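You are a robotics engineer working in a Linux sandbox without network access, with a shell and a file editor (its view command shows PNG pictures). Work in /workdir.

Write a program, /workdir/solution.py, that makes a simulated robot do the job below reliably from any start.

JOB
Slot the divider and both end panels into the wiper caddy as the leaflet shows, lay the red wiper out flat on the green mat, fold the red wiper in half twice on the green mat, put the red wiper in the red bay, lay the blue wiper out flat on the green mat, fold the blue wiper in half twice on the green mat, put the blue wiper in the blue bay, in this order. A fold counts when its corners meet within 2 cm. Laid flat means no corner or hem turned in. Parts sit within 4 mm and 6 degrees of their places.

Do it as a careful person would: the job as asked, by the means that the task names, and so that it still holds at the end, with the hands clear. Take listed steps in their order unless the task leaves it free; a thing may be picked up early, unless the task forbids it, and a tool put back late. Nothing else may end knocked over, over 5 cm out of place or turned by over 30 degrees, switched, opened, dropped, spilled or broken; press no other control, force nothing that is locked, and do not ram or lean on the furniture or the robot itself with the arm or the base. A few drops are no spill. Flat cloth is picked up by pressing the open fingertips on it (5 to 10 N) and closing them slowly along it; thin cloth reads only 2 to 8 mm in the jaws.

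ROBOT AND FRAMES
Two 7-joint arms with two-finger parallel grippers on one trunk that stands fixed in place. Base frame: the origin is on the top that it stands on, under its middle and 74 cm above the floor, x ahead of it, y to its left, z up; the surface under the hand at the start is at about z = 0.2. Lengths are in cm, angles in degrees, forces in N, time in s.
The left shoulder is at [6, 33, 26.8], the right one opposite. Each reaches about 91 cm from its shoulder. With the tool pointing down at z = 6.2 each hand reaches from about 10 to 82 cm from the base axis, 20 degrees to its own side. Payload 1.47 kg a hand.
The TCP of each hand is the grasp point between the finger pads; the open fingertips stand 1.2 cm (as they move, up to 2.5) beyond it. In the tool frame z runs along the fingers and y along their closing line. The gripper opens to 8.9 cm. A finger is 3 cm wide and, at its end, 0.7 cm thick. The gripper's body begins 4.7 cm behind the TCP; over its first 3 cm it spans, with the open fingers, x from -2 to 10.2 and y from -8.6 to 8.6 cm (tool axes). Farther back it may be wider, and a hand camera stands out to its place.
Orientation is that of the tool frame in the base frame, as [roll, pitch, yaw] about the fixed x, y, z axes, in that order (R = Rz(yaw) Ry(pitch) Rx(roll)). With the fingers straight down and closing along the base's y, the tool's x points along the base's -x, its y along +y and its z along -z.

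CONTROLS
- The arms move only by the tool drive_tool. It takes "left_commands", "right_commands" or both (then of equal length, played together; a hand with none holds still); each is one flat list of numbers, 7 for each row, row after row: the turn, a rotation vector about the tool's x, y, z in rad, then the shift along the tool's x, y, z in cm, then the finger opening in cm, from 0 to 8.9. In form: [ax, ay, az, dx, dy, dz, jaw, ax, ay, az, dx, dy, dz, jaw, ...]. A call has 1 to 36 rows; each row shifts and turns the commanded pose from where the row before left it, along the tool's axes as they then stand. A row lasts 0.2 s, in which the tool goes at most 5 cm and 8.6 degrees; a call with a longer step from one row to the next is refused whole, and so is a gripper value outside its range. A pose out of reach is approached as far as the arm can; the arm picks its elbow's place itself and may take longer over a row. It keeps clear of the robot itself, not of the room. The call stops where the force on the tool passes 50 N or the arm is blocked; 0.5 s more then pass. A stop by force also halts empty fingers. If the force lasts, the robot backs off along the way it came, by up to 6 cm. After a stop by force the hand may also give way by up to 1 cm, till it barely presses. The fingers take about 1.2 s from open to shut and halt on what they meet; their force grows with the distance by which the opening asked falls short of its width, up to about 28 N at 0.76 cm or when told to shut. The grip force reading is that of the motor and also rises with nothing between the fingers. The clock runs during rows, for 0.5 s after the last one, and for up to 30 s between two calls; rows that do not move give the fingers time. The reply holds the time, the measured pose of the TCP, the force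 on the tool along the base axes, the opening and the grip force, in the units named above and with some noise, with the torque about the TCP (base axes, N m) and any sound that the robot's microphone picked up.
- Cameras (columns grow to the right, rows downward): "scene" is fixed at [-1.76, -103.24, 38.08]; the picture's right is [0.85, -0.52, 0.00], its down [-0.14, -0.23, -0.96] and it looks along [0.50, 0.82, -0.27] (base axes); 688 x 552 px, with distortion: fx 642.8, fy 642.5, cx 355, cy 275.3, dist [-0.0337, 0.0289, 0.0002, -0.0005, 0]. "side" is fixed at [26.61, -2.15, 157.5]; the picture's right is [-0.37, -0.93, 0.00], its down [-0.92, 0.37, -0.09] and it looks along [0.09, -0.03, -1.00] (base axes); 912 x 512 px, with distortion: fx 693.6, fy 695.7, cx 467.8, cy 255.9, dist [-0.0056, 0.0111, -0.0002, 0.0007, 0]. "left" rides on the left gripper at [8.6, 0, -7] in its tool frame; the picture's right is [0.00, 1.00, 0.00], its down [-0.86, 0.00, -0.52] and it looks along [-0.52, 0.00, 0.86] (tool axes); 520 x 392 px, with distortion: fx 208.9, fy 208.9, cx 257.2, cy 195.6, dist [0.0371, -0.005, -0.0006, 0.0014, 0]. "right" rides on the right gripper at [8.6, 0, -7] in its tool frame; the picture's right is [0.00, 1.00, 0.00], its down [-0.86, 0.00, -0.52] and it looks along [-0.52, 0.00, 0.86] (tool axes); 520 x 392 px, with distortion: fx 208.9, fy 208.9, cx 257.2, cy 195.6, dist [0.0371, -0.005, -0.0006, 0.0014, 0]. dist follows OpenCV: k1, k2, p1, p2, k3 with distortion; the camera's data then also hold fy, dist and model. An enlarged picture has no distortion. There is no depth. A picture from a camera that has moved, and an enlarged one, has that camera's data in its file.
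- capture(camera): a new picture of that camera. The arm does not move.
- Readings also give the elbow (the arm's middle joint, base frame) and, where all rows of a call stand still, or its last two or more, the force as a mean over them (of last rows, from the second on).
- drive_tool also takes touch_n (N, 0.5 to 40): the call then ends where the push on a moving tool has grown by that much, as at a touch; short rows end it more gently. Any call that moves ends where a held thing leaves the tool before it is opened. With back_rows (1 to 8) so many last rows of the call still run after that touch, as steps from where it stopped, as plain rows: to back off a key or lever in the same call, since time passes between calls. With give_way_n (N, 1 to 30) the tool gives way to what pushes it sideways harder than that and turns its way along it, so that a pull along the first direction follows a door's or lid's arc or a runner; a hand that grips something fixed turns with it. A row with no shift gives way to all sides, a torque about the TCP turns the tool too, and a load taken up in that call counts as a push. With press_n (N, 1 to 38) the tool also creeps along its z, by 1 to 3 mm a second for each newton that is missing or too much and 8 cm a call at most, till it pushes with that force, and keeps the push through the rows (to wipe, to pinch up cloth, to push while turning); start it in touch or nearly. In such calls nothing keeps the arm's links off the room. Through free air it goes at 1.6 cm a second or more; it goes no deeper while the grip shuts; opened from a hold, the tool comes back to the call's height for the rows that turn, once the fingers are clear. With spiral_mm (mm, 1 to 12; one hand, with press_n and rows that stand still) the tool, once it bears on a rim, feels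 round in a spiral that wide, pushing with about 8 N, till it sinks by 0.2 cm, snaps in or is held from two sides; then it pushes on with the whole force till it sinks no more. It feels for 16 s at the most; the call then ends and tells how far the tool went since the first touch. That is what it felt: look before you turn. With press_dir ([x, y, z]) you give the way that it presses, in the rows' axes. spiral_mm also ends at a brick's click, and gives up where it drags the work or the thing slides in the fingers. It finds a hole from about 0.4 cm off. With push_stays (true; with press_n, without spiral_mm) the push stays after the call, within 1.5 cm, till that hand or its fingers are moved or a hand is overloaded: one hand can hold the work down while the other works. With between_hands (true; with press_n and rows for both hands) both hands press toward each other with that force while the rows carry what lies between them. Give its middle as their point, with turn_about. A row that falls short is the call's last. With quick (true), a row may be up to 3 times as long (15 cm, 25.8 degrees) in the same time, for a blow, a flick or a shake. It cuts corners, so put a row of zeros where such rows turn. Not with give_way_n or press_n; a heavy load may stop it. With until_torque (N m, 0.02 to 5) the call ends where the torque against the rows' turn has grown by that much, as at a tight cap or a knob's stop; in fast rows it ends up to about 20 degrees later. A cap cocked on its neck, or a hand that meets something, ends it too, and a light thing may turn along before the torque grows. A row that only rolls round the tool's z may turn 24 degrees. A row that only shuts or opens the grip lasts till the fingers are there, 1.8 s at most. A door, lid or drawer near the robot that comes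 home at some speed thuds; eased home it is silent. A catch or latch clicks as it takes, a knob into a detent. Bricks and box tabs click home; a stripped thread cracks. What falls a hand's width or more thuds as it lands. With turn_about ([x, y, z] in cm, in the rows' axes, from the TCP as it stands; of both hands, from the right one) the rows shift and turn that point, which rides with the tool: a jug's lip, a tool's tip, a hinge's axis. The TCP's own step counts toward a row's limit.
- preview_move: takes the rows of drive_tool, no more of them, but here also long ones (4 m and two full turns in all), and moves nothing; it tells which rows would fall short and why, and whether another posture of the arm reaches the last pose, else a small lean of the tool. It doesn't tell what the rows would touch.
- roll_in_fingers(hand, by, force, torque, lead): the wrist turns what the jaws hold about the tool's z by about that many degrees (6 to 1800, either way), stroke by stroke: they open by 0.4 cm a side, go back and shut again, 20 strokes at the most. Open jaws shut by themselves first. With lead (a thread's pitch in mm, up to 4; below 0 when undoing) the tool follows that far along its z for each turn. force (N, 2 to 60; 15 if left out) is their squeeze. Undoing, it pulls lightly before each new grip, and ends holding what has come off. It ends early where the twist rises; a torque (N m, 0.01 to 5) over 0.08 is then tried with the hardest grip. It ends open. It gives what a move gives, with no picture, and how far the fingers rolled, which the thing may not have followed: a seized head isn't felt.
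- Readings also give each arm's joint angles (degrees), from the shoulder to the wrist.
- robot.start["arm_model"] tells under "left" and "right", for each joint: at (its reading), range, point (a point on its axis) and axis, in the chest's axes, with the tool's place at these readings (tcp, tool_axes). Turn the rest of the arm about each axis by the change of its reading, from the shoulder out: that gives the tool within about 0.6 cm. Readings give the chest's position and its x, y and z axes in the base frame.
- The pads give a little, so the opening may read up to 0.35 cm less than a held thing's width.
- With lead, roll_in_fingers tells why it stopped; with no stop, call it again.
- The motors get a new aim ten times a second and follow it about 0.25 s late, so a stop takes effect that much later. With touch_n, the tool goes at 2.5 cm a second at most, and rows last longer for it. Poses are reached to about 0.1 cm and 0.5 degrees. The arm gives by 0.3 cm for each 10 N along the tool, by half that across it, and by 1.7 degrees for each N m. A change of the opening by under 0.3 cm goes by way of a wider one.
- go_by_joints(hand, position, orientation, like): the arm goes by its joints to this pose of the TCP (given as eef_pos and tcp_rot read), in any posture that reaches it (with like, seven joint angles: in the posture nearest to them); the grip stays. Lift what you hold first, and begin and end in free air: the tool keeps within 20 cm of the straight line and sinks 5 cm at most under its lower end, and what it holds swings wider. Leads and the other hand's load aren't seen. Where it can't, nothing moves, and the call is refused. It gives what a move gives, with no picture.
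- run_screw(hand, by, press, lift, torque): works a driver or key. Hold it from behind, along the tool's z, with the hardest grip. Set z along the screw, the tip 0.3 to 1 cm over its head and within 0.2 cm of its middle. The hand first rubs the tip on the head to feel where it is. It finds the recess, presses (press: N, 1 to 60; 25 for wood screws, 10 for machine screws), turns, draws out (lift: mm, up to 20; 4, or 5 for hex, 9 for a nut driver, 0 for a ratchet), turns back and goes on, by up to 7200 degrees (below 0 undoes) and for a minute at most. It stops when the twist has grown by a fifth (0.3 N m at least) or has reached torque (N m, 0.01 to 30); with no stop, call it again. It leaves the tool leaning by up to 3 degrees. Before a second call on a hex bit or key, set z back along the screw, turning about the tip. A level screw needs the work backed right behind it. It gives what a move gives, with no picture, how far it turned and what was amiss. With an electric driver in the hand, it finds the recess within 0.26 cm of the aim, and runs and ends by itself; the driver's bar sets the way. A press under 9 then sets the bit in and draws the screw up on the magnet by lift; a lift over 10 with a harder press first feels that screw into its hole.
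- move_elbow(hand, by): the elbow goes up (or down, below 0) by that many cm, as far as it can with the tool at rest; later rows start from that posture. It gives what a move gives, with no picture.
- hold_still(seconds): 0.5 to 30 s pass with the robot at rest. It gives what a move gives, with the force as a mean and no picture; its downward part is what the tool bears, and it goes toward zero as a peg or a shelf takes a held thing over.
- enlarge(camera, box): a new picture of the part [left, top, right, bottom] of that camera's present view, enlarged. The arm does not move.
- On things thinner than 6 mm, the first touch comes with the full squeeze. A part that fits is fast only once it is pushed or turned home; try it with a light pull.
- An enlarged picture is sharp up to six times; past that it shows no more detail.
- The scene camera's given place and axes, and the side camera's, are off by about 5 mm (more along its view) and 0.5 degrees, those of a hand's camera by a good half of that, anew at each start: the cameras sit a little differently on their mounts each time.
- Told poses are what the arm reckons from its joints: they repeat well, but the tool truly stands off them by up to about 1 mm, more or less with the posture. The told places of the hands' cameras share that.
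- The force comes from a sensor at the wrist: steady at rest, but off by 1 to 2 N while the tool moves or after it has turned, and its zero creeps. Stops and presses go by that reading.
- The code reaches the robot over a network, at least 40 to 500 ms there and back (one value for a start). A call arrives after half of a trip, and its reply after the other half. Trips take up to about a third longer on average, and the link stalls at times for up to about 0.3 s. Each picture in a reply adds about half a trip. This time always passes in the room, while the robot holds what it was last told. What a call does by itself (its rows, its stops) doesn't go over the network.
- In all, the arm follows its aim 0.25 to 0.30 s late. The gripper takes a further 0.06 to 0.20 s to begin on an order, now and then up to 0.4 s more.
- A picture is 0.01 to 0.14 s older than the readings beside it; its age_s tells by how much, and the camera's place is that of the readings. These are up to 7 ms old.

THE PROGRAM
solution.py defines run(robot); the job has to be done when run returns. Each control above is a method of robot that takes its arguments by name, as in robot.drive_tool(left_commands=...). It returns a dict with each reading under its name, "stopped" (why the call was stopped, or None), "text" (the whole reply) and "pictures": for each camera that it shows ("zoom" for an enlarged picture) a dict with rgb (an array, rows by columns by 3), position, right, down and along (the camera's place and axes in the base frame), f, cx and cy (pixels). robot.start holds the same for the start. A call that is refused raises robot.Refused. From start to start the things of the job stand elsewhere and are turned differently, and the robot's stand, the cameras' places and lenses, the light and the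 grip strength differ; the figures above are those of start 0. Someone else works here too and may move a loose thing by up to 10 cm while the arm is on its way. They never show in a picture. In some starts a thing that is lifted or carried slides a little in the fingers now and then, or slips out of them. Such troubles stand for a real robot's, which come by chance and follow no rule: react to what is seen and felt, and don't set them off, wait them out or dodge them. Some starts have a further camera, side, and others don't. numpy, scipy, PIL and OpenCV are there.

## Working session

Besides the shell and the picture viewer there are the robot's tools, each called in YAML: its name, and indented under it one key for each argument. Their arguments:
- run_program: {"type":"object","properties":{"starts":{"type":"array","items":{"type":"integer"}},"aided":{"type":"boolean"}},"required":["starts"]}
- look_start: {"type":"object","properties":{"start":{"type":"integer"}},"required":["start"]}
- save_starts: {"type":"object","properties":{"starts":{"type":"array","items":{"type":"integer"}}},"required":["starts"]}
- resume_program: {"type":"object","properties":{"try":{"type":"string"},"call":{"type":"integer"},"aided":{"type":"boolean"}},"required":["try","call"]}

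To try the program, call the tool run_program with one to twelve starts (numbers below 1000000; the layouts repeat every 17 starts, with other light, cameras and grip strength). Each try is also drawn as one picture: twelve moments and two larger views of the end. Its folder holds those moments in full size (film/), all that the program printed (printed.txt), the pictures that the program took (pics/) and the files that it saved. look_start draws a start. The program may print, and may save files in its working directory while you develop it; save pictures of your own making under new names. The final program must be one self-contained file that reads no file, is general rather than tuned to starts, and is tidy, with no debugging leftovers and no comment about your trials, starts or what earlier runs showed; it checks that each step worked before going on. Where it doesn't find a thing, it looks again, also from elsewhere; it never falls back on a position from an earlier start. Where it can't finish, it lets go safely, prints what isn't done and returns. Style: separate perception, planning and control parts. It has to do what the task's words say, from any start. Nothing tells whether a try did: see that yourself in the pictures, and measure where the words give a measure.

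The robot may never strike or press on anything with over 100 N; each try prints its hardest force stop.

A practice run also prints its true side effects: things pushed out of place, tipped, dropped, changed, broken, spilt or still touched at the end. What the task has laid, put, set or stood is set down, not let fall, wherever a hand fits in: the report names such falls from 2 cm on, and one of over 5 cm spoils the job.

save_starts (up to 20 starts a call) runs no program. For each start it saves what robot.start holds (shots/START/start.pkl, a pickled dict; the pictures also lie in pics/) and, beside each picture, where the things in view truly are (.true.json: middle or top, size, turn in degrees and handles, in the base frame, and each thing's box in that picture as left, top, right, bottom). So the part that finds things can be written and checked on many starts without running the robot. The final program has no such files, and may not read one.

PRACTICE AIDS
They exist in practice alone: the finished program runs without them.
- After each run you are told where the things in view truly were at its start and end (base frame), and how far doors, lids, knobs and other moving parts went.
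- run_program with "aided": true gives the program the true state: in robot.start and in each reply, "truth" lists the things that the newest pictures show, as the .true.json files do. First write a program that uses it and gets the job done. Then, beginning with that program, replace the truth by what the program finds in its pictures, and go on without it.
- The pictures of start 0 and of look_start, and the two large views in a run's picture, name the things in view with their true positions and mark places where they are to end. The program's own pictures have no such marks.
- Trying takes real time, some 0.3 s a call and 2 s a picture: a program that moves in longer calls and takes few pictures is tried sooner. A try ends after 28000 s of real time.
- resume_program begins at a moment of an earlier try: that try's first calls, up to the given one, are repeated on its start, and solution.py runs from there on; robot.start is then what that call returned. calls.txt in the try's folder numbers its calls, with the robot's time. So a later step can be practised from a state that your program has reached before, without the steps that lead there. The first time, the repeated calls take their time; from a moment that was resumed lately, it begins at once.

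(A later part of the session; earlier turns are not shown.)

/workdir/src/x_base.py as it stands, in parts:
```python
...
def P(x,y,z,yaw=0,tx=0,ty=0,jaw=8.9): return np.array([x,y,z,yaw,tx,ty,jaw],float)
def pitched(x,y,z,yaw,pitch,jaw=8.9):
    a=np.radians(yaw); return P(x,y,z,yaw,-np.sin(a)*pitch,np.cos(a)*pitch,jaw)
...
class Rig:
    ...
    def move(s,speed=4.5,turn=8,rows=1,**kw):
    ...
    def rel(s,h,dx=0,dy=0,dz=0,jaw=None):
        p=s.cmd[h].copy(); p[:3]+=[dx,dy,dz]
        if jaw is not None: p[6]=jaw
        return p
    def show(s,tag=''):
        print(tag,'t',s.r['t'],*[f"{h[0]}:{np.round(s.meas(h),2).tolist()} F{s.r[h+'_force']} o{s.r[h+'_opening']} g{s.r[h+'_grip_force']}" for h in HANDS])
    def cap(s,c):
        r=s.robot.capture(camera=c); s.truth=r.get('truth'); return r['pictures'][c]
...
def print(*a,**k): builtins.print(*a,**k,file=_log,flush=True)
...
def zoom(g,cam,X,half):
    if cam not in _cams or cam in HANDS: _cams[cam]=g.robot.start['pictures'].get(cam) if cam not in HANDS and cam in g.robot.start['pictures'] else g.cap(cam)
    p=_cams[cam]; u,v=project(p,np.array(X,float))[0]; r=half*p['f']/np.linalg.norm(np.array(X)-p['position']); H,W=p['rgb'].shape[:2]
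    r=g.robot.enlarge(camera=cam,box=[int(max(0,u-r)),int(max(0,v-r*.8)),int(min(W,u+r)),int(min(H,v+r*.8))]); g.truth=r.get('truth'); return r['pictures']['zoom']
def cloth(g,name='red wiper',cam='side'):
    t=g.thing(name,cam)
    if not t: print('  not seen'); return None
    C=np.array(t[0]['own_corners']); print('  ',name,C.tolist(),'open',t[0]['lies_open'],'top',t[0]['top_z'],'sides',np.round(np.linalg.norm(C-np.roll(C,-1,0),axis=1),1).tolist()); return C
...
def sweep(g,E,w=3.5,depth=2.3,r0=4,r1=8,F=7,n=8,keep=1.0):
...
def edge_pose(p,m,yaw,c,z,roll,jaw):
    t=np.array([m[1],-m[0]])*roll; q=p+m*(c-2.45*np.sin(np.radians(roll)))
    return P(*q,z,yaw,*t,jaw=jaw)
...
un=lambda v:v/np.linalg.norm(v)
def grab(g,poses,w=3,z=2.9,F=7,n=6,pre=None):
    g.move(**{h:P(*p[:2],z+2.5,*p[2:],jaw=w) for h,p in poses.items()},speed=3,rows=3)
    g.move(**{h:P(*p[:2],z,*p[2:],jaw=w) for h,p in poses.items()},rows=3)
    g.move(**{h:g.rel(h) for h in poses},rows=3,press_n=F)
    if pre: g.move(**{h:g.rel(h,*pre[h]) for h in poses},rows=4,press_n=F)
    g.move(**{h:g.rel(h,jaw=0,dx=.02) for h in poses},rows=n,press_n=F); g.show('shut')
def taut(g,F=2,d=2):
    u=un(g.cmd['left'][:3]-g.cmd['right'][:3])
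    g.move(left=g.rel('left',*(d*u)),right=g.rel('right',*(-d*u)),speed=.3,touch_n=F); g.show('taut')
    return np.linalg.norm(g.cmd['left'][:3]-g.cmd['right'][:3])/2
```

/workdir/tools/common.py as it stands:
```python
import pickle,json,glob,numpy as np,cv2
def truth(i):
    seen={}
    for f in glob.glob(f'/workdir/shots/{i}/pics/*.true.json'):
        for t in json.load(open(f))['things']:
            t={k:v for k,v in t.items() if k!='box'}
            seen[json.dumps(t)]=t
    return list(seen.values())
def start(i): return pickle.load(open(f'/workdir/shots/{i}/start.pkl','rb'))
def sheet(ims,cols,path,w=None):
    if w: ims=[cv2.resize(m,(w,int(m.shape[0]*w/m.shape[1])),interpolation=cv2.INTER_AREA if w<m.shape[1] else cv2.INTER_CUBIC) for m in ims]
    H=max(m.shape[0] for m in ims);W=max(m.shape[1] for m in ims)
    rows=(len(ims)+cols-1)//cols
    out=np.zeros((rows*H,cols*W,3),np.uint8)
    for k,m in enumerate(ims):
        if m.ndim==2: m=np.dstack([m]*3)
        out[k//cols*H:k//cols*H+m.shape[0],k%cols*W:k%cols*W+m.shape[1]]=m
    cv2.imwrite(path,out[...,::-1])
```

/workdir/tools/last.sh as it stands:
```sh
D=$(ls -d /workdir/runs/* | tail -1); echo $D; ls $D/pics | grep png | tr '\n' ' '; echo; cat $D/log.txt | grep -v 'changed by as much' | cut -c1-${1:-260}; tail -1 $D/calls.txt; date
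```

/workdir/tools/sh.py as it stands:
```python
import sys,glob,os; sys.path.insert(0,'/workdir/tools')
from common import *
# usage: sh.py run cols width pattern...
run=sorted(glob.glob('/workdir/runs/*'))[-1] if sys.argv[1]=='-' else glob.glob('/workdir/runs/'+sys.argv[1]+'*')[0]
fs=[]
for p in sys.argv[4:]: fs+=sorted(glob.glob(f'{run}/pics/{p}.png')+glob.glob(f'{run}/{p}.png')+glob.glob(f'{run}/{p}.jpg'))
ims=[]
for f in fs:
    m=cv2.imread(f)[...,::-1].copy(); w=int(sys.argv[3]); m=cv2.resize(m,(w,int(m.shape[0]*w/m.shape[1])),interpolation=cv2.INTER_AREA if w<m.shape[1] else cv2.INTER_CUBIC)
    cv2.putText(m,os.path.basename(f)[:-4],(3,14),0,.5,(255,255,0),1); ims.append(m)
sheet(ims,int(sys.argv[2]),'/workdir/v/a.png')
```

resume_program:
  try: "010_start0"
  call: 127
  aided: true

```text
start 0: the program ran to its end; ended at 264 s after 57 calls; force stops 0; side effects: none; picture: runs/017_start0/film.png
truly, at the start (base frame, cm): caddy end panel middle [24.2, -4.3, 4.5], turned -141.0 degrees; caddy divider middle [24.1, -22.2, 2.7], turned 8.0 degrees; caddy end panel middle [41.3, -18.9, 4.5], turned -111.0 degrees; red wiper middle [25.8, 26.7, 1.8], its own corners [[33.6, 17.7, 0.1], [29.2, 27.1, 0.1], [24.3, 36.8, 0.1], [23.5, 18.6, 0.6]], 24% lying open; green mat top [47.3, -19.0, 0.2], turned 90.0 degrees; red bay top [32.6, -41.0, 0.6], turned 90.0 degrees; blue wiper middle [53.6, 26.9, 1.7], its own corners [[60.3, 21.1, 0.1], [55.9, 27.6, 0.1], [44.2, 37.1, 0.1], [54.5, 22.0, 2.5]], 24% lying open; blue bay top [50.4, -41.0, 0.6], turned 90.0 degrees; wiper caddy leaflet middle [61.0, -8.4, 13.5], turned -91.0 degrees; wiper caddy middle [41.5, -41.0, 3.0], turned -90.0 degrees
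truly, at the end (base frame, cm): caddy end panel middle [23.7, -40.9, 4.9], turned -90.0 degrees; caddy divider middle [41.5, -41.0, 3.1], turned 90.0 degrees; caddy end panel middle [59.3, -41.0, 4.9], turned 90.0 degrees; red wiper middle [34.7, -6.1, 0.9], its own corners [[32.8, 4.4, 0.3], [38.8, 2.9, 1.1], [41.9, 0.1, 0.4], [35.6, 1.9, 0.5]], 33% lying open; green mat top [47.3, -19.0, 0.2], turned 90.0 degrees; red bay top [32.6, -41.0, 0.6], turned 90.0 degrees; blue wiper middle [53.6, 26.9, 1.7], its own corners [[60.3, 21.1, 0.1], [55.9, 27.6, 0.1], [44.2, 37.1, 0.1], [54.5, 22.0, 2.5]], 24% lying open; blue bay top [50.4, -41.0, 0.6], turned 90.0 degrees; wiper caddy leaflet middle [61.8, -8.5, 13.5], turned -88.0 degrees; wiper caddy middle [41.5, -41.0, 3.0], turned -90.0 degrees
```

```bash
cd /workdir && sh tools/last.sh 230; python tools/sh.py - 3 480 '*zoom*' '*right*'
```

```text
/workdir/runs/017_start0
156_right.png 157_side.png 167_scene.png 168_scene.png 169_zoom.png 173_side.png 177_side.png 178_zoom.png 186_scene.png 187_zoom.png 189_side.png 192_side.png 193_zoom.png 196_right.png 198_right.png 205_side.png 206_zoom.png 207_right.png 209_scene.png 210_zoom.png 211_right.png 215_side.png 216_zoom.png 219_right.png 
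   red wiper [[24.7, 12.0, 1.3], [49.7, 9.7, 1.5], [50.2, -16.7, 0.3], [22.8, -14.6, 0.5]] open 0.93 top 3.3 sides [25.1, 26.4, 27.5, 26.7]
shut t 178.7 l:[26.7, 11.45, 2.83, 270.1, 0.0, 0.0] F[0.8, -0.6, 1.6] o0.0 g22.8 r:[24.93, -14.34, 2.78, -269.8, 0.3, 0.0] F[0.6, 0.9, 3.0] o0.0 g22.9
   ! 179.7 ['stopped in row 3 (right hand): the held thing left the tool; the commanded pose is now the measured one']
taut t 181.7 l:[27.75, 13.24, 4.38, 270.2, 0.0, 0.0] F[0.0, 0.0, 0.0] o0.0 g22.7 r:[25.82, -16.68, 4.36, -269.8, 0.2, 0.0] F[-0.1, 0.3, -0.3] o0.0 g22.9
   red wiper [[24.7, 12.4, 1.2], [49.7, 9.7, 1.5], [50.2, -16.7, 0.3], [22.8, -14.7, 0.4]] open 0.93 top 3.3 sides [25.1, 26.4, 27.5, 27.2]
   red wiper [[24.7, 12.6, 0.6], [49.7, 9.7, 1.5], [50.2, -16.7, 0.3], [22.8, -14.7, 0.4]] open 0.93 top 3.3 sides [25.2, 26.4, 27.5, 27.4]
   red wiper [[24.7, 12.4, 1.1], [49.7, 9.7, 1.5], [50.2, -16.7, 0.3], [22.8, -14.7, 0.4]] open 0.93 top 3.3 sides [25.1, 26.4, 27.5, 27.2]
shut t 210.3 l:[37.11, 9.99, 2.85, 269.8, 0.3, -0.0] F[-1.8, 0.9, 7.0] o0.43 g4.0 r:[36.54, -14.63, 2.85, -270.1, -0.1, -0.1] F[-0.2, -0.4, 9.0] o0.24 g27.8
taut t 214.6 l:[47.02, 9.56, 17.83, 270.1, -0.5, -0.0] F[0.0, -2.4, -0.1] o0.24 g28.0 r:[46.84, -15.59, 17.61, -269.9, 0.4, 0.3] F[-0.2, 2.6, -0.1] o0.24 g27.5
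   red wiper [[45.9, 11.8, 4.7], [49.9, 7.6, 3.0], [47.4, -17.4, 2.9], [44.1, -15.4, 3.7]] open 0.15 top 16.3 sides [6.0, 25.1, 3.9, 27.3]
   red wiper [[40.1, 11.8, 0.3], [43.0, 9.4, 1.3], [42.0, -17.8, 0.3], [40.3, -15.8, 0.3]] open 0.52 top 2.4 sides [3.9, 27.2, 2.6, 27.6]
   red wiper [[40.1, 11.8, 0.3], [43.0, 9.5, 1.2], [41.7, -17.5, 0.3], [40.0, -15.9, 0.3]] open 0.54 top 2.5 sides [3.8, 27.0, 2.3, 27.7]
shut t 244.4 l:[29.99, 29.95, 25.11, 199.9, 0.44, 0.26] F[0.6, 0.7, 0.1] o8.88 g0.1 r:[30.26, -2.75, 3.01, -181.7, -0.3, 0.01] F[1.3, -0.7, 5.8] o0.84 g9.6
   red wiper [[39.0, 11.3, 0.3], [41.9, 8.2, 1.6], [39.6, -15.5, 0.4], [38.6, -15.3, 0.3]] open 0.45 top 5.5 sides [4.4, 23.8, 1.0, 26.6]
   red wiper [[33.6, -4.7, 3.1], [37.0, 0.7, 5.7], [39.0, -2.2, 6.9], [34.7, -4.0, 5.3]] open 0.12 top 22.6 sides [6.9, 3.7, 4.9, 2.6]
   red wiper [[32.8, 4.4, 0.3], [38.8, 2.9, 1.1], [41.9, 0.1, 0.4], [35.6, 1.9, 0.5]] open 0.33 top 2.9 sides [6.2, 4.2, 6.6, 3.8]
184 263.8 s capture
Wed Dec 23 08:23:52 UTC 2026
```

View /workdir/v/a.png

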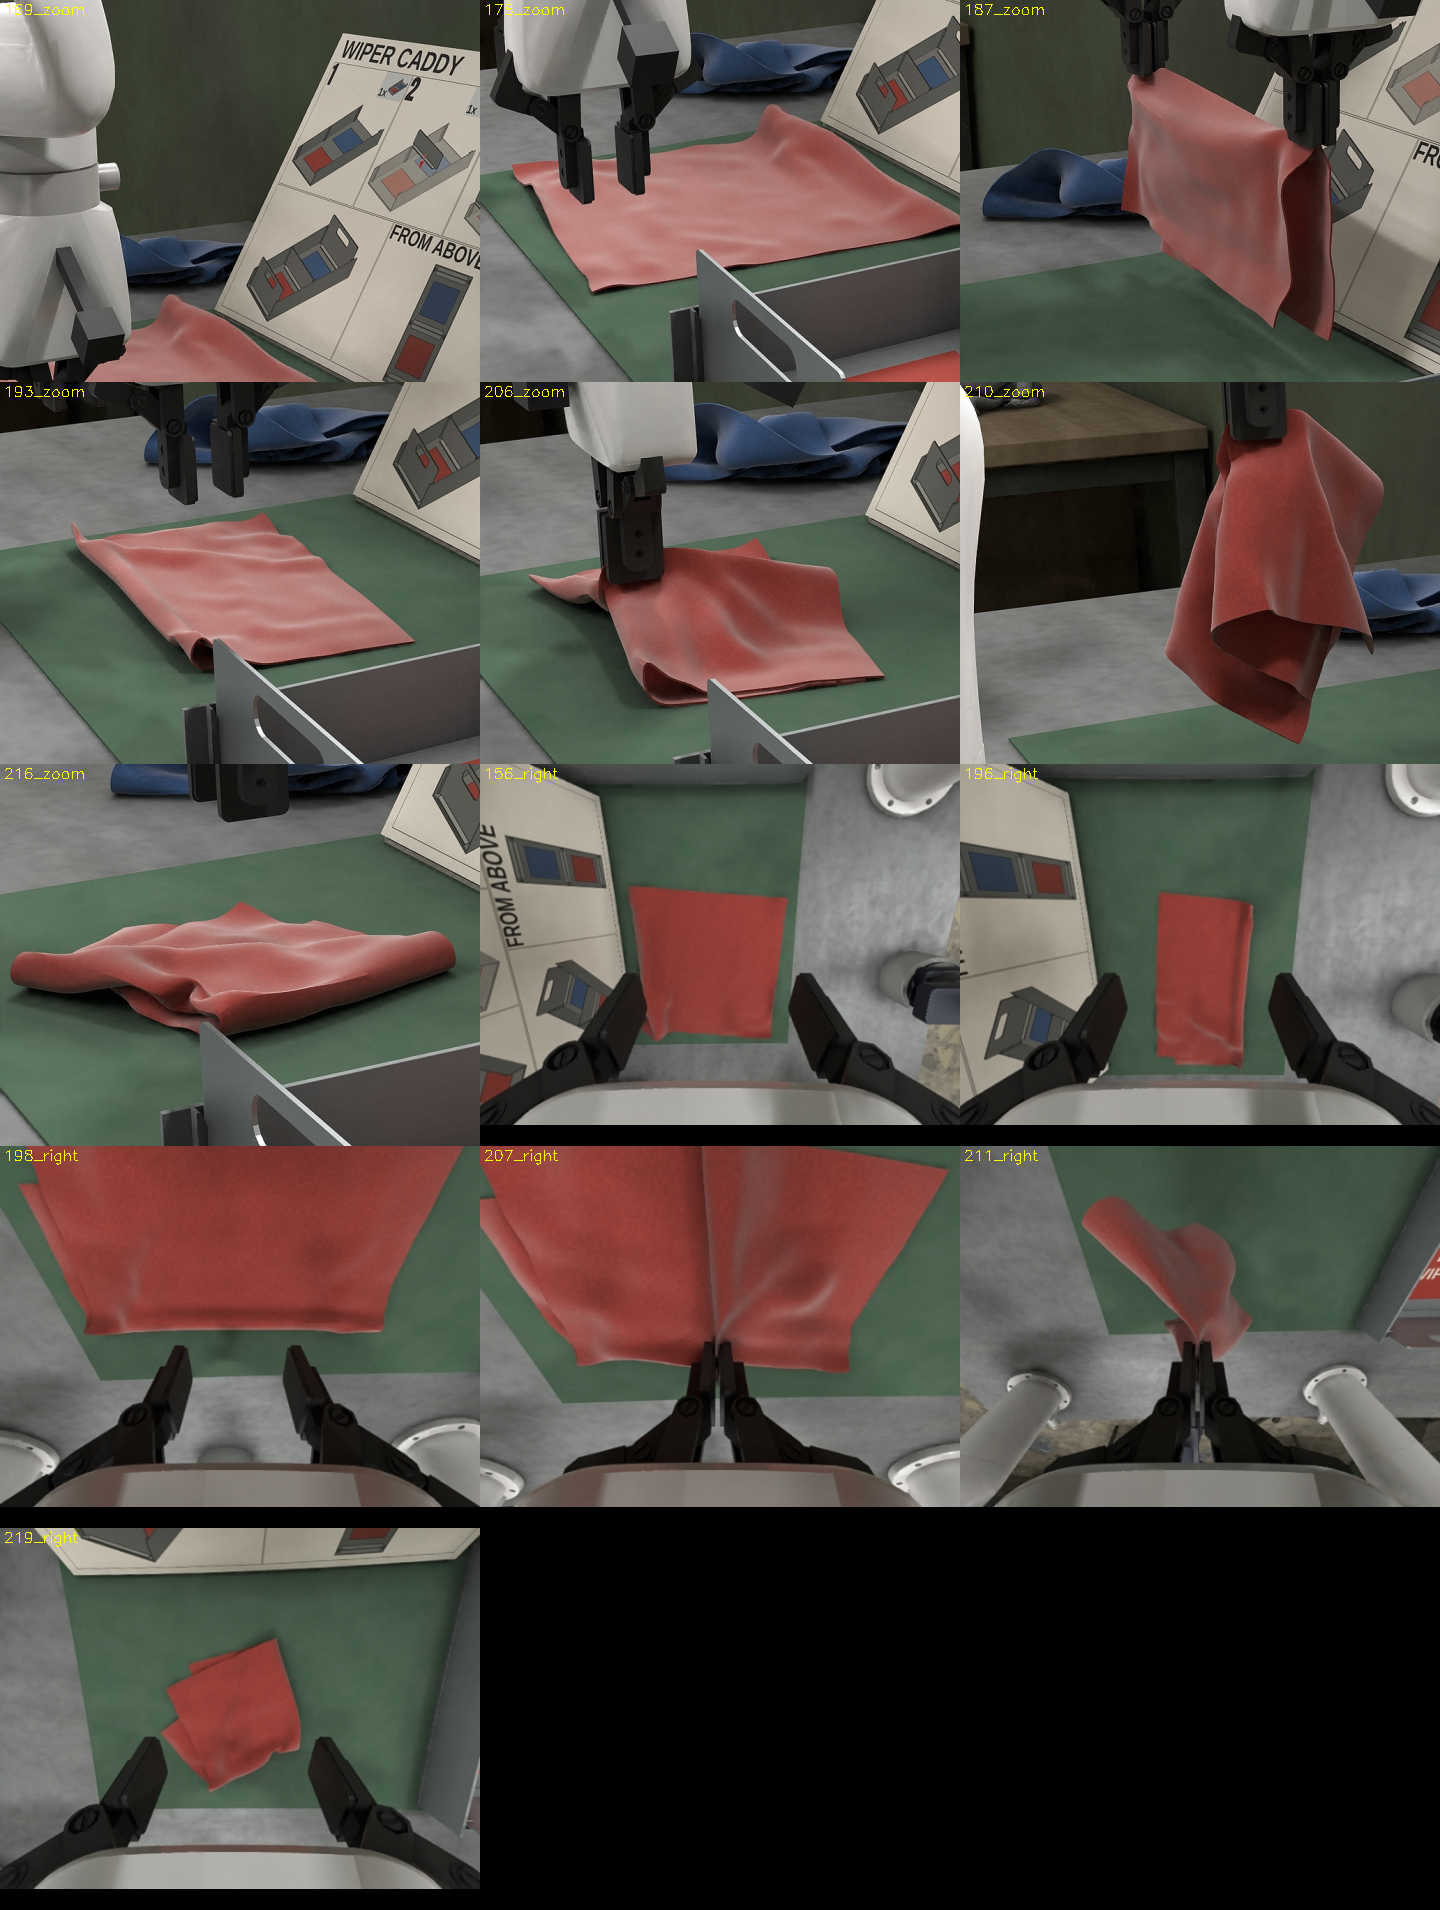

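```bash
cd /workdir && cat >> src/x_base.py <<'EOF'
def back(pic,uv,z):
    K=np.array([[pic['f'],0,pic['cx']],[0,pic.get('fy',pic['f']),pic['cy']],[0,0,1]])
    n=cv2.undistortPoints(np.asarray(uv,np.float64).reshape(-1,1,2),K,np.array(pic.get('dist',[0]*5),float)).reshape(-1,2)
    d=n[:,:1]*np.array(pic['right'])+n[:,1:]*np.array(pic['down'])+np.array(pic['along']); o=np.array(pic['position'])
    return (o+d*((z-o[2])/d[:,2:]))[:,:2]
def outline(pic,near,z=.5,ch=0):
    f=cv2.GaussianBlur(pic['rgb'].astype(np.float32),(0,0),.7); m=((f[...,ch]-f[...,1])/(f.sum(2)+30)>.06).astype(np.uint8)
    cs=[c[:,0] for c in cv2.findContours(m,cv2.RETR_EXTERNAL,cv2.CHAIN_APPROX_NONE)[0] if cv2.contourArea(c)>800]
    return min((back(pic,c,z) for c in cs),key=lambda p:np.linalg.norm(p.mean(0)-near))
def lean(d,deg): return np.array([-d[1],d[0]])*deg
def tug(g,h,p,d,yaw,F=4):
    g.move(**{h:P(*p,8,yaw,jaw=.6)},rows=3); g.move(**{h:P(*p,3.1,yaw,jaw=.6)},speed=1.5)
    g.move(**{h:g.rel(h)},rows=3,press_n=F); g.move(**{h:g.rel(h,*d)},speed=.5,press_n=F); g.move(**{h:g.rel(h,dz=6)})
EOF
cat > exp/e14.py <<'EOF'
def run(robot):
    g=Rig(robot); C=cloth(g)[:,:2]; Y={'left':270,'right':-270}; S={'left':1,'right':-1}; yc=-3
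    g.move(right=P(35,-25,25,-270))
    g.move(left=P(46,9,14,270,jaw=.6)); tug(g,'left',C[1]+[-1.3,-1.2],(1.3,.9),270); C=cloth(g)[:,:2]
    tug(g,'left',C[0]+[1.2,-1.4],(-1.0,.8),270); C=cloth(g)[:,:2]; zoom(g,'scene',[37,-3,2],18)
    e=un(C[0]+C[1]-C[2]-C[3]); m=un(C[1]+C[2]-C[0]-C[3]); a=np.degrees(np.arctan2(m[1],m[0]))
    src={'left':(C[0]+C[1])/2-1.4*e+m,'right':(C[3]+C[2])/2+1.4*e+m}
    grab(g,{h:(*src[h],Y[h]+a) for h in Y},w=3.2,n=8)
    d=np.linalg.norm(src['left']-src['right'])/2
    path=lambda pts:{h:[P(x,yc+S[h]*d,z,Y[h],jaw=0) for x,z in pts] for h in Y}
    g.move(**path([(38,10),(40,18.5),(47,18.5)]),speed=2); d=taut(g)-.1; cloth(g,cam='scene')
    g.move(**path([(47,15),(44,14),(38,11),(32,5),(30.5,3.6)]),speed=1.2); cloth(g)
    g.move(**{h:g.rel(h,jaw=2) for h in Y},rows=4); g.move(**{h:g.rel(h,dz=10) for h in Y}); C=cloth(g)[:,:2]; zoom(g,'scene',[37,-3,2],16)
    g.move(left=P(30,25,25,0),right=pitched(30,-3,20,-180,20)); O=outline(g.cap('right'),C.mean(0))
    e=un(C[0]+C[1]-C[2]-C[3]); m=np.array([e[1],-e[0]]); c=C.mean(0); u=(O-c)@e; v=(O-c)@m; mid=abs(u)<3
    sp,ed=v[mid].min(),v[mid].max(); print('spine',sp,'edge',ed,'ends',u.min(),u.max())
    a=np.degrees(np.arctan2(m[1],m[0])); off=.5
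    src={'left':c+(sp+1.9)*m+off*e,'right':c+(ed-1.3)*m+off*e}; Y={'left':0,'right':-180}; S={'left':-1,'right':1}
    g.move(**{h:P(*src[h],12,Y[h]+a,*lean(m,-7*S[h])*-1,jaw=5) for h in Y})
    grab(g,{h:(*src[h],Y[h]+a,*lean(m,7*S[h])) for h in Y},w=5,n=10); zoom(g,'scene',[37,-3,2],12)
    d=np.linalg.norm(src['left']-src['right'])/2
    path=lambda pts:{h:[P(36+S[h]*d,y,z,Y[h],0,7*S[h],jaw=0) for y,z in pts] for h in Y}
    g.move(**path([(-3,10),(-1,18.5),(6,18.5)]),speed=2); d=taut(g)-.1; cloth(g,cam='scene'); zoom(g,'scene',[36,6,10],12)
    g.move(**path([(6,14.5),(3,13.5),(-3,11),(-9,5.5),(-10.5,4)]),speed=1.2); cloth(g)
    g.move(**{h:g.rel(h,jaw=3) for h in Y},rows=4); g.move(**{h:g.rel(h,dz=10) for h in Y}); C=cloth(g)[:,:2]; zoom(g,'scene',[36,-4,2],11)
    g.move(left=P(25,30,25,0),right=pitched(30,-4,18,-180,20)); O=outline(g.cap('right'),[36,-4]); h='right'
    k=O[abs(O[:,0]-O[:,0].mean())<2]; b=np.array([(O[:,0].min()+O[:,0].max())/2,k[:,1].min()]); print('spine2',b,O.min(0),O.max(0))
    sweep(g,{h:(b,np.array([0,1.]),-180)},w=5,depth=4,r0=3,r1=5,keep=.6)
    g.move(right=[P(b[0],b[1]+6,12,-180,jaw=0),P(b[0],b[1]+6,24,-180,jaw=0)],speed=1.5); g.show('hang'); cloth(g,cam='scene'); zoom(g,'scene',[b[0],b[1]+6,16],12)
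    g.move(right=[P(32.6,-25,24,-180,jaw=0),P(32.6,-34.5,21,-180,jaw=0)],speed=2.5)
    g.move(right=[P(32.6,y,z,-180,jaw=0) for y,z in ((-34.5,15),(-37,14),(-42,11),(-46,6.5),(-47,4.4))],speed=1.2); cloth(g)
    g.move(right=g.rel(h,jaw=2.5,dy=.4),rows=4); g.move(right=g.rel(h,dz=14)); cloth(g)
    g.move(right=pitched(28,-41,20,-180,20)); g.cap(h)
EOF
cat src/x_base.py exp/e14.py > solution.py
```

```text
(no output)
```

resume_program:
  try: "010_start0"
  call: 127
  aided: true

```text
start 0: the program ran to its end; ended at 271 s after 65 calls; force stops 0; side effects: none; picture: runs/018_start0/film.png
truly, at the start (base frame, cm): caddy end panel middle [24.2, -4.3, 4.5], turned -141.0 degrees; caddy divider middle [24.1, -22.2, 2.7], turned 8.0 degrees; caddy end panel middle [41.3, -18.9, 4.5], turned -111.0 degrees; red wiper middle [25.8, 26.7, 1.8], its own corners [[33.6, 17.7, 0.1], [29.2, 27.1, 0.1], [24.3, 36.8, 0.1], [23.5, 18.6, 0.6]], 24% lying open; green mat top [47.3, -19.0, 0.2], turned 90.0 degrees; red bay top [32.6, -41.0, 0.6], turned 90.0 degrees; blue wiper middle [53.6, 26.9, 1.7], its own corners [[60.3, 21.1, 0.1], [55.9, 27.6, 0.1], [44.2, 37.1, 0.1], [54.5, 22.0, 2.5]], 24% lying open; blue bay top [50.4, -41.0, 0.6], turned 90.0 degrees; wiper caddy leaflet middle [61.0, -8.4, 13.5], turned -91.0 degrees; wiper caddy middle [41.5, -41.0, 3.0], turned -90.0 degrees
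truly, at the end (base frame, cm): caddy end panel middle [23.7, -40.9, 4.9], turned -90.0 degrees; caddy divider middle [41.5, -41.0, 3.1], turned 90.0 degrees; caddy end panel middle [59.3, -41.0, 4.9], turned 90.0 degrees; red wiper middle [31.8, -40.1, 1.6], its own corners [[32.8, -32.0, 6.1], [38.9, -36.8, 2.9], [38.1, -36.0, 0.7], [28.9, -32.1, 5.1]], 29% lying open; green mat top [47.3, -19.0, 0.2], turned 90.0 degrees; red bay top [32.6, -41.0, 0.6], turned 90.0 degrees; blue wiper middle [53.6, 26.9, 1.7], its own corners [[60.3, 21.1, 0.1], [55.9, 27.6, 0.1], [44.2, 37.1, 0.1], [54.5, 22.0, 2.5]], 24% lying open; blue bay top [50.4, -41.0, 0.6], turned 90.0 degrees; wiper caddy middle [41.5, -41.0, 3.0], turned -90.0 degrees; red hose plug middle [24.2, -58.6, 0.8], turned 0.0 degrees; red hose plug middle [32.2, -58.6, 0.8], turned 0.0 degrees; blue hose plug middle [28.2, -64.1, 0.8], turned 0.0 degrees; blue hose plug middle [36.2, -64.1, 0.8], turned 0.0 degrees; yellow hose plug middle [40.2, -70.6, 0.8], turned 0.0 degrees
```

```bash
cd /workdir && sh tools/last.sh 230; python tools/sh.py - 3 480 '*zoom*' '*right*'
```

```text
/workdir/runs/018_start0
156_right.png 157_side.png 166_side.png 172_side.png 173_scene.png 174_zoom.png 182_scene.png 184_side.png 187_side.png 188_zoom.png 191_right.png 198_zoom.png 201_scene.png 202_zoom.png 204_side.png 207_side.png 208_zoom.png 211_right.png 217_scene.png 218_zoom.png 221_side.png 224_side.png 226_right.png 
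   red wiper [[24.7, 12.0, 1.3], [49.7, 9.7, 1.5], [50.2, -16.7, 0.3], [22.8, -14.6, 0.5]] open 0.93 top 3.3 sides [25.1, 26.4, 27.5, 26.7]
   red wiper [[24.7, 12.0, 1.3], [51.0, 9.6, 1.4], [50.4, -16.4, 0.3], [22.8, -14.6, 0.5]] open 0.96 top 1.6 sides [26.4, 26.0, 27.7, 26.7]
   red wiper [[24.1, 12.6, 1.0], [51.0, 9.6, 1.4], [50.3, -16.3, 0.3], [22.8, -14.5, 0.5]] open 0.97 top 1.6 sides [27.1, 25.9, 27.6, 27.1]
shut t 193.8 l:[38.5, 9.59, 2.86, 264.9, -0.12, -0.19] F[-0.6, -0.7, 7.0] o0.81 g16.2 r:[37.75, -13.9, 2.82, -275.0, 0.35, -0.53] F[0.1, 0.0, 6.0] o0.24 g27.8
taut t 198.4 l:[46.94, 9.26, 18.16, 269.9, 0.0, 0.1] F[-0.2, -1.1, -0.1] o0.19 g27.8 r:[47.01, -15.23, 18.12, -269.8, -0.2, 0.4] F[0.1, 1.6, -0.4] o0.24 g28.1
   red wiper [[45.9, 11.2, 2.9], [49.2, 9.0, 3.1], [47.6, -17.7, 4.5], [45.6, -15.9, 2.0]] open 0.09 top 16.7 sides [4.0, 26.8, 3.7, 27.1]
   red wiper [[42.8, 11.7, 0.3], [42.8, 9.7, 1.5], [41.4, -17.6, 0.4], [44.2, -15.9, 0.3]] open 0.52 top 2.2 sides [2.3, 27.4, 3.3, 27.6]
   red wiper [[42.9, 11.7, 0.3], [42.8, 9.7, 1.5], [41.5, -17.6, 0.4], [44.2, -15.9, 0.3]] open 0.53 top 1.6 sides [2.3, 27.4, 3.2, 27.6]
spine -12.550009011042256 edge 1.3053498186889236 ends -14.330107138971341 14.712501437919068
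shut t 230.7 l:[32.27, -3.01, 2.98, -0.03, -0.5, -7.1] F[-0.6, -3.1, 7.3] o0.51 g4.0 r:[42.98, -2.62, 2.95, -180.21, 0.12, 6.9] F[-0.2, -3.3, 6.8] o0.65 g7.2
taut t 235.9 l:[30.39, 6.27, 18.18, -0.06, 0.69, -6.8] F[1.2, 0.0, -0.7] o0.24 g28.0 r:[41.45, 6.2, 18.07, -179.58, -0.35, 7.3] F[-1.3, 0.3, 0.0] o0.19 g27.7
   red wiper [[32.8, 5.9, 0.3], [38.3, 8.5, 3.8], [39.5, 6.2, 3.1], [30.9, 0.2, 0.3]] open 0.13 top 17.5 sides [7.0, 2.7, 10.9, 6.0]
   red wiper [[32.4, 6.3, 0.3], [39.3, 1.0, 1.4], [40.6, 0.8, 0.3], [30.8, 0.2, 0.3]] open 0.28 top 3.3 sides [8.8, 1.7, 9.8, 6.3]
   red wiper [[32.4, 6.3, 0.3], [39.3, 1.1, 1.1], [40.6, 0.8, 0.3], [30.9, 0.2, 0.3]] open 0.3 top 3.5 sides [8.7, 1.6, 9.7, 6.3]
spine2 [ 32.33533415 -12.97306103] [ 23.61356158 -12.97306103] [41.05710672  6.18073483]
pressed t 252.8 l:[24.92, 29.94, 25.0, 0.2, -0.0, 0.1] F[0.0, -0.2, 0.2] o8.88 g0.1 r:[32.29, -11.58, 2.59, -180.0, 2.6, -0.1] F[-3.1, -1.9, 9.4] o5.08 g2.2
shut t 255.3 l:[24.92, 29.94, 25.0, 0.2, -0.0, 0.1] F[-0.2, -0.3, 0.1] o8.88 g0.0 r:[32.54, -10.31, 2.88, -180.3, 5.5, -0.13] F[1.3, -3.1, 4.4] o0.59 g5.4
hang t 258.9 l:[24.92, 29.93, 25.0, 0.1, -0.0, 0.1] F[-0.3, -0.1, 0.3] o8.88 g0.1 r:[32.17, -6.9, 23.74, -179.9, 0.2, 0.1] F[0.1, 0.1, -0.7] o0.24 g27.3
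   red wiper [[29.8, -2.4, 3.7], [38.6, -5.9, 10.5], [40.1, -8.4, 8.4], [27.1, -7.2, 2.7]] open 0.12 top 23.4 sides [11.7, 3.6, 14.2, 5.6]
   red wiper [[32.7, -31.9, 6.5], [38.9, -36.9, 2.8], [38.1, -36.0, 0.7], [29.1, -32.1, 5.2]] open 0.29 top 6.5 sides [8.8, 2.4, 10.8, 3.8]
   red wiper [[32.8, -32.0, 6.1], [38.9, -36.8, 2.9], [38.1, -36.0, 0.7], [28.9, -32.1, 5.1]] open 0.29 top 6.1 sides [8.4, 2.5, 10.9, 4.0]
192 271.2 s capture
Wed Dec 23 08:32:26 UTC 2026
```

View /workdir/v/a.png

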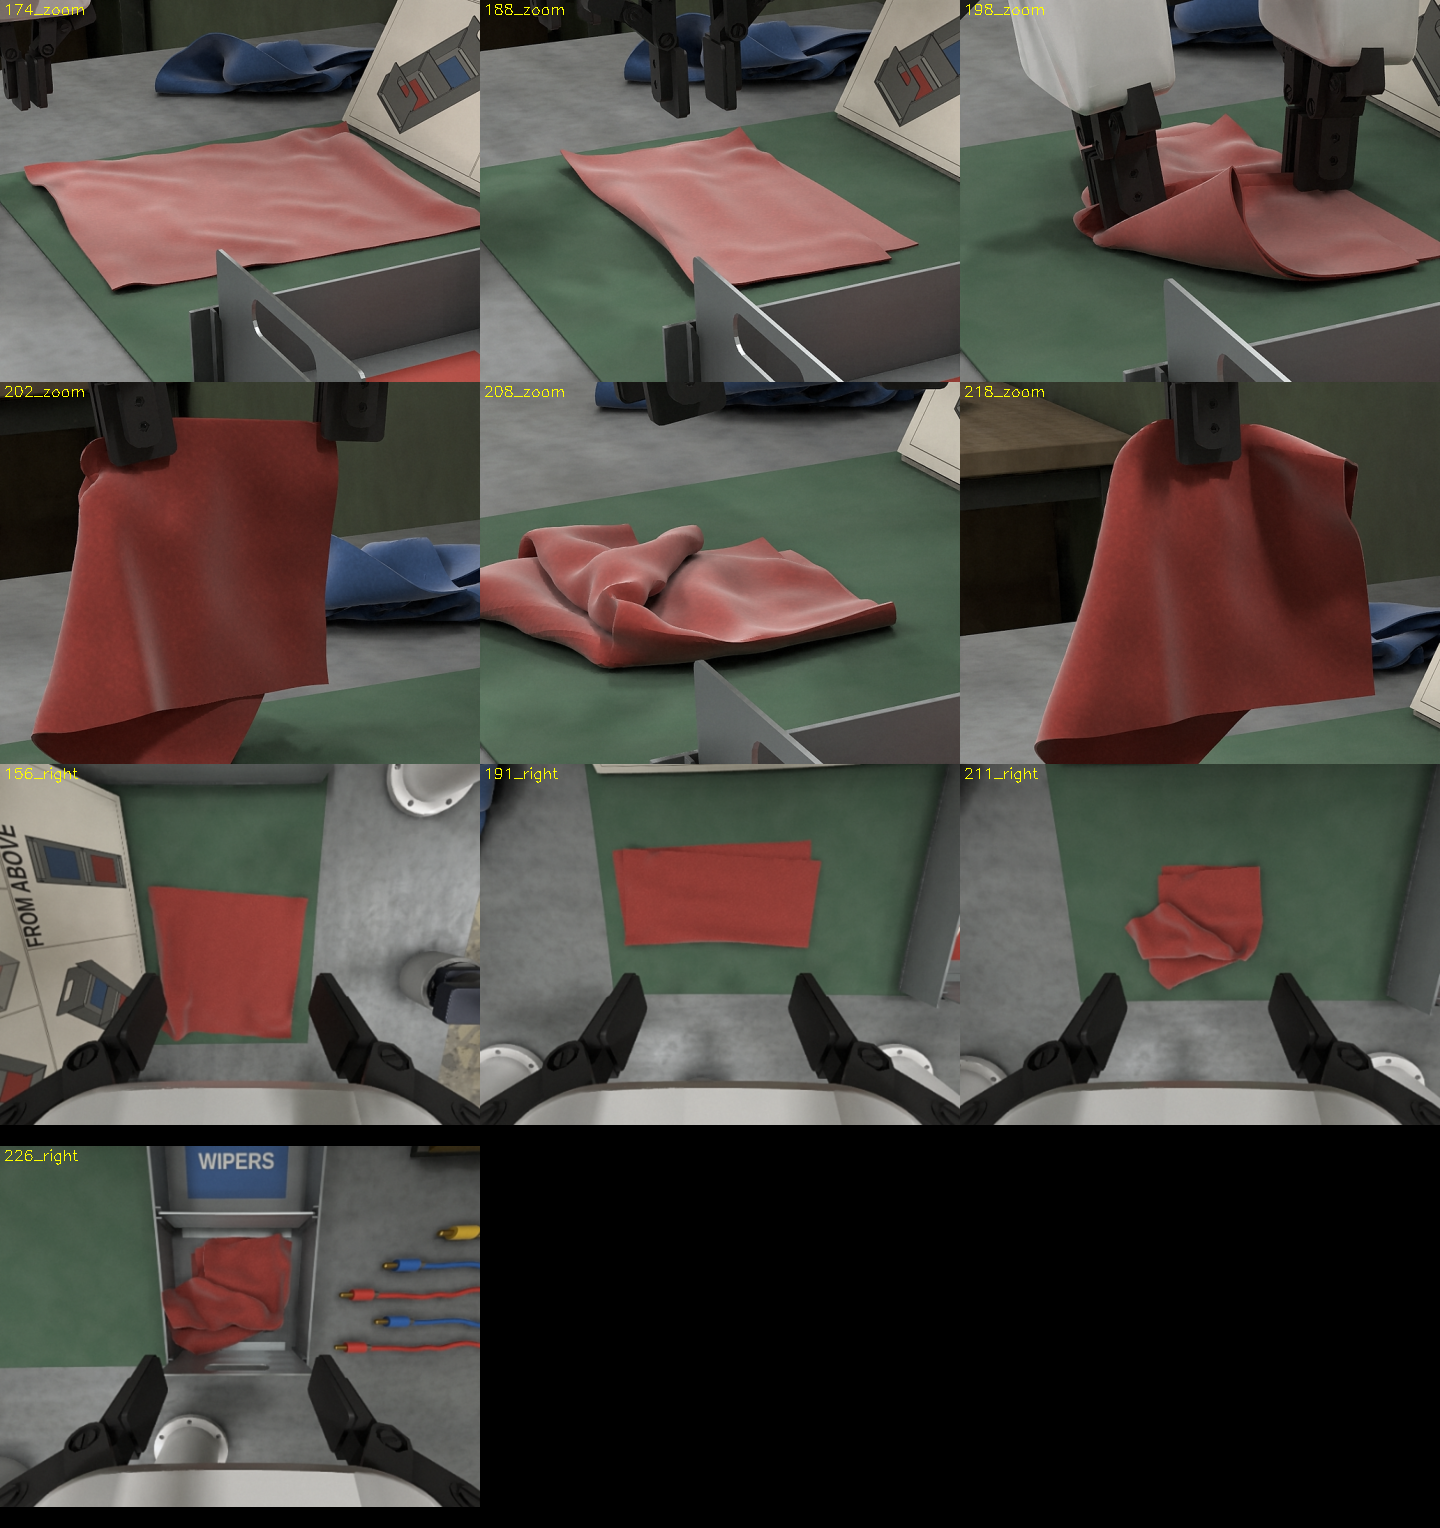

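```bash
cd /workdir && cat > tools/lay.py <<'EOF'
import sys; sys.path.insert(0,'/workdir/tools')
from common import *
for i in range(17):
    T=truth(i); s=start(i)
    f=lambda n:[t for t in T if t['name']==n]
    c=lambda t:np.round((t.get('centre') or t.get('top'))[:2]).astype(int).tolist()
    def g(n): return [c(t) for t in f(n)]
    print(i,'cad',g('wiper caddy'),'leaf',g('wiper caddy leaflet'),'red',g('red wiper'),'blue',g('blue wiper'),'div',g('caddy divider'),'ends',g('caddy end panel'),list(s['pictures']), np.round(s['pictures']['scene']['position']).tolist())
EOF
python tools/lay.py; sed -n 127,146p runs/018_start0/calls.txt | tr '\n' ';'
```

```text
0 cad [[42, -41]] leaf [[61, -8]] red [[26, 27]] blue [[54, 27]] div [[24, -22]] ends [[24, -4], [41, -19]] ['scene', 'right', 'left', 'side'] [-2.0, -103.0, 38.0]
1 cad [[42, -6]] leaf [[61, 27]] red [[27, 67]] blue [[57, 59]] div [[34, 18]] ends [[24, 17], [40, 22]] ['scene', 'right', 'left', 'side'] [-12.0, 118.0, 40.0]
2 cad [[42, -16]] leaf [[62, 17]] red [[25, 58]] blue [[49, 59]] div [[33, 14]] ends [[22, 11], [43, 12]] ['scene', 'right', 'left', 'side'] [-13.0, 107.0, 46.0]
3 cad [[42, -36]] leaf [[63, -2]] red [[25, 32]] blue [[50, 27]] div [[33, -13]] ends [[15, -17], [46, -9]] ['scene', 'right', 'left', 'side'] [-7.0, 92.0, 53.0]
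4 cad [[36, -31]] leaf [[57, 2]] red [[25, 42]] blue [[49, 39]] div [[27, -6]] ends [[34, 2], [42, -5]] ['scene', 'right', 'left', 'side'] [12.0, -90.0, 56.0]
5 cad [[42, -31]] leaf [[63, 1]] red [[25, 35]] blue [[48, 38]] div [[47, -6]] ends [[28, -10], [38, -8]] ['scene', 'right', 'left', 'side'] [3.0, 92.0, 56.0]
6 cad [[36, -11]] leaf [[57, 22]] red [[19, 59]] blue [[47, 60]] div [[27, 11]] ends [[9, 13], [40, 19]] ['scene', 'right', 'left', 'side'] [-34.0, 141.0, 70.0]
7 cad [[36, -51]] leaf [[58, -18]] red [[19, 16]] blue [[48, 16]] div [[27, -26]] ends [[22, -24], [38, -22]] ['scene', 'right', 'left', 'side'] [-43.0, -127.0, 60.0]
8 cad [[42, -36]] leaf [[63, -3]] red [[27, 30]] blue [[46, 36]] div [[33, -12]] ends [[21, -15], [44, -19]] ['scene', 'right', 'left', 'side'] [4.0, -134.0, 59.0]
9 cad [[36, -51]] leaf [[58, -18]] red [[25, 22]] blue [[50, 15]] div [[27, -29]] ends [[18, -23], [41, -19]] ['scene', 'right', 'left', 'side'] [-9.0, -2.0, 79.0]
10 cad [[42, -46]] leaf [[63, -13]] red [[25, 24]] blue [[52, 23]] div [[36, -18]] ends [[27, -19], [46, -22]] ['scene', 'right', 'left', 'side'] [-27.0, -131.0, 51.0]
11 cad [[42, -46]] leaf [[63, -12]] red [[23, 24]] blue [[55, 27]] div [[32, -21]] ends [[20, -16], [41, -16]] ['scene', 'right', 'left', 'side'] [5.0, -108.0, 55.0]
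12 cad [[42, -26]] leaf [[63, 7]] red [[28, 40]] blue [[55, 48]] div [[10, -7]] ends [[30, 3], [43, 2]] ['scene', 'right', 'left', 'side'] [37.0, 107.0, 42.0]
13 cad [[42, -41]] leaf [[63, -9]] red [[24, 28]] blue [[51, 30]] div [[30, -15]] ends [[16, -15], [44, -18]] ['scene', 'right', 'left', 'side'] [6.0, -106.0, 52.0]
14 cad [[42, -46]] leaf [[64, -12]] red [[26, 23]] blue [[56, 22]] div [[34, -25]] ends [[20, -16], [48, -16]] ['scene', 'right', 'left', 'side'] [8.0, 86.0, 47.0]
15 cad [[42, -31]] leaf [[63, 3]] red [[31, 41]] blue [[50, 34]] div [[25, -3]] ends [[22, -17], [43, -10]] ['scene', 'right', 'left', 'side'] [-5.0, 96.0, 44.0]
16 cad [[42, -36]] leaf [[63, -3]] red [[29, 34]] blue [[52, 37]] div [[39, -4]] ends [[25, -16], [40, -21]] ['scene', 'right', 'left', 'side'] [10.0, 95.0, 45.0]
127 166.8 s capture;128 166.9 s capture;129 168.5 s drive_tool;130 170.9 s drive_tool;131 172.1 s drive_tool;132 173.5 s drive_tool;133 174.7 s drive_tool;134 176.7 s drive_tool;135 177.7 s drive_tool;136 177.8 s capture;137 179.6 s drive_tool;138 181.1 s drive_tool;139 182.2 s drive_tool;140 183.6 s drive_tool;141 184.6 s drive_tool;142 184.6 s capture;143 184.7 s capture;144 185.0 s enlarge;145 187.2 s drive_tool;146 188.4 s drive_tool;
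```

```bash
cd /workdir && cat >> src/x_base.py <<'EOF'
def sweep2(g,E,w=4.5,depth=3.3,r0=2.5,r1=5,F=7,n=8):
    # E: hand -> (edge point, inward unit vector, yaw, extra tilt)
    def A(c,z,roll,jaw):
        o={h:edge_pose(*E[h][:3],c,g.cmd[h][2] if z is None else z,roll,jaw) for h in E}
        for h in E: o[h][4:6]+=E[h][3]
        return o
    c0=depth-w/2
    g.move(**A(c0,6,r0,w),speed=3,rows=3); g.move(**A(c0,2.8,r0,w),rows=3)
    g.move(**{h:g.rel(h) for h in E},rows=3,press_n=F); g.show('pressed')
    g.move(**A(depth,None,r1,0),rows=n,press_n=F); g.move(**{h:g.rel(h,jaw=0) for h in E},rows=2); g.show('shut')
EOF
cat > exp/e15.py <<'EOF'
def run(robot):
    g=Rig(robot); C=cloth(g)[:,:2]; Y={'left':270,'right':-270}; S={'left':1,'right':-1}; yc=-8
    e=un(C[0]-C[3]); m=np.array([e[1],-e[0]]); a=np.degrees(np.arctan2(m[1],m[0]))
    src={'left':C[0]-1.6*e+2.4*m,'right':C[3]+1.6*e+2.4*m}
    g.move(**{h:P(*src[h],10,Y[h]+a,jaw=3) for h in Y})
    grab(g,{h:(*src[h],Y[h]+a) for h in Y},w=3.1,n=8); g.move(**{h:g.rel(h,jaw=0) for h in Y},rows=2)
    d=np.linalg.norm(src['left']-src['right'])/2
    path=lambda pts:{h:[P(x,yc+S[h]*d,z,Y[h],jaw=0) for x,z in pts] for h in Y}
    g.move(**path([(30,12),(33,24),(30,30),(21,30)]),speed=2.5); d=taut(g)-.1; cloth(g,cam='scene')
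    g.move(**path([(21,27.3),(25,25.3),(36,22),(46.5,12.5)]),speed=1.5); C=cloth(g)[:,:2]; g.cap('left'); g.cap('right')
    e=un(C[1]-C[2]); m=np.array([e[1],-e[0]]); mid=(C[1]+C[2])/2+1.6*m; yaw=np.degrees(np.arctan2(m[1],m[0]))
    g.move(**{h:[P(*(mid+S[h]*d*e+a*m),z,Y[h]+yaw,jaw=0) for a,z in ((7,12),(2.5,8),(0,4.5),(0,3.5))] for h in Y},speed=1.5); g.show('over'); cloth(g)
    g.move(**{h:g.rel(h,jaw=3.2) for h in Y},rows=5); g.move(**{h:g.rel(h,dz=10) for h in Y}); C=cloth(g)[:,:2]; zoom(g,'scene',[36,yc,2],16)
    g.move(left=P(30,25,25,0),right=pitched(30,yc+6,20,-180,20)); O=outline(g.cap('right'),C.mean(0))
    e=un(C[0]+C[1]-C[2]-C[3]); m=np.array([e[1],-e[0]]); c=(C[0]+C[1])/2; u=(O-c)@e; v=(O-c)@m; end=u>-4
    print('strip',v[end].min(),v[end].max(),u.max()); a=np.degrees(np.arctan2(m[1],m[0]))
    top=max(C[0]@e,C[1]@e)-c@e
    Y={'left':0,'right':-180}; S={'left':-1,'right':1}; T={'left':np.zeros(2),'right':lean(m,12)}
    E={'left':(c+2.2*m+top*e,-e,a,T['left']),'right':(c+(v[end].max()-1.9)*m+top*e,-e,a-180,T['right'])}
    g.move(**{h:P(*E[h][0],12,E[h][2],*T[h],jaw=4.5) for h in Y})
    sweep2(g,E); g.cap('left')
    d=np.linalg.norm(g.cmd['left'][:2]-g.cmd['right'][:2])/2
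    path=lambda pts:{h:[P(36+S[h]*d,y,z,Y[h],0,12*(h=='right'),jaw=0) for y,z in pts] for h in Y}
    g.move(**path([(-1,10),(-3,24),(0,30.5),(12,30.5)]),speed=2); d=taut(g,1.5,1.5)-.1; cloth(g,cam='scene'); zoom(g,'scene',[36,12,15],18)
    g.move(**path([(12,27.8),(8,25.8),(-2,22.5),(-12,13)]),speed=1.5); C=cloth(g)[:,:2]; g.cap('left')
    t=(C[2]+C[3])/2+[2.2,-.5]
    g.move(**{h:[P(t[0]+(h=='right')*2*d,t[1]-a,z,Y[h],0,12*(h=='right'),jaw=0) for a,z in ((7,12.5),(2.5,8.5),(0,5),(0,4))] for h in Y},speed=1.5); g.show('over'); cloth(g); zoom(g,'scene',[36,0,2],11)
    g.move(**{h:g.rel(h,jaw=4) for h in Y},rows=5); g.move(**{h:g.rel(h,dz=10) for h in Y}); C=cloth(g)[:,:2]; zoom(g,'scene',[36,0,2],11)
    g.move(left=P(25,30,25,0),right=pitched(30,-2,16,-180,20)); O=outline(g.cap('right'),[36,-2]); h='right'
    k=O[abs(O[:,0]-O[:,0].mean())<2]; b=np.array([(O[:,0].min()+O[:,0].max())/2,k[:,1].min()]); print('spine2',b,O.min(0),O.max(0))
    sweep2(g,{h:(b,np.array([0,1.]),-180,np.zeros(2))},w=5.2,depth=4)
    g.move(right=[P(b[0],b[1]+1,6,-180,jaw=0),P(32.6,-25,7,-180,jaw=0),P(32.6,-29,10.5,-180,jaw=0),P(32.6,-35,10.5,-180,jaw=0)],speed=1.5); cloth(g); zoom(g,'scene',[32,-30,6],12)
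    g.move(right=[P(32.6,y,z,-180,jaw=0) for y,z in ((-42,9),(-47,7),(-47.3,4.6))],speed=1.2); g.show('in'); cloth(g)
    g.move(right=g.rel(h,jaw=3,dy=.8),rows=4); g.move(right=g.rel(h,dz=14)); cloth(g)
    g.move(right=pitched(27,-41,18,-180,20)); g.cap(h)
EOF
cat src/x_base.py exp/e15.py > solution.py
```

```text
(no output)
```

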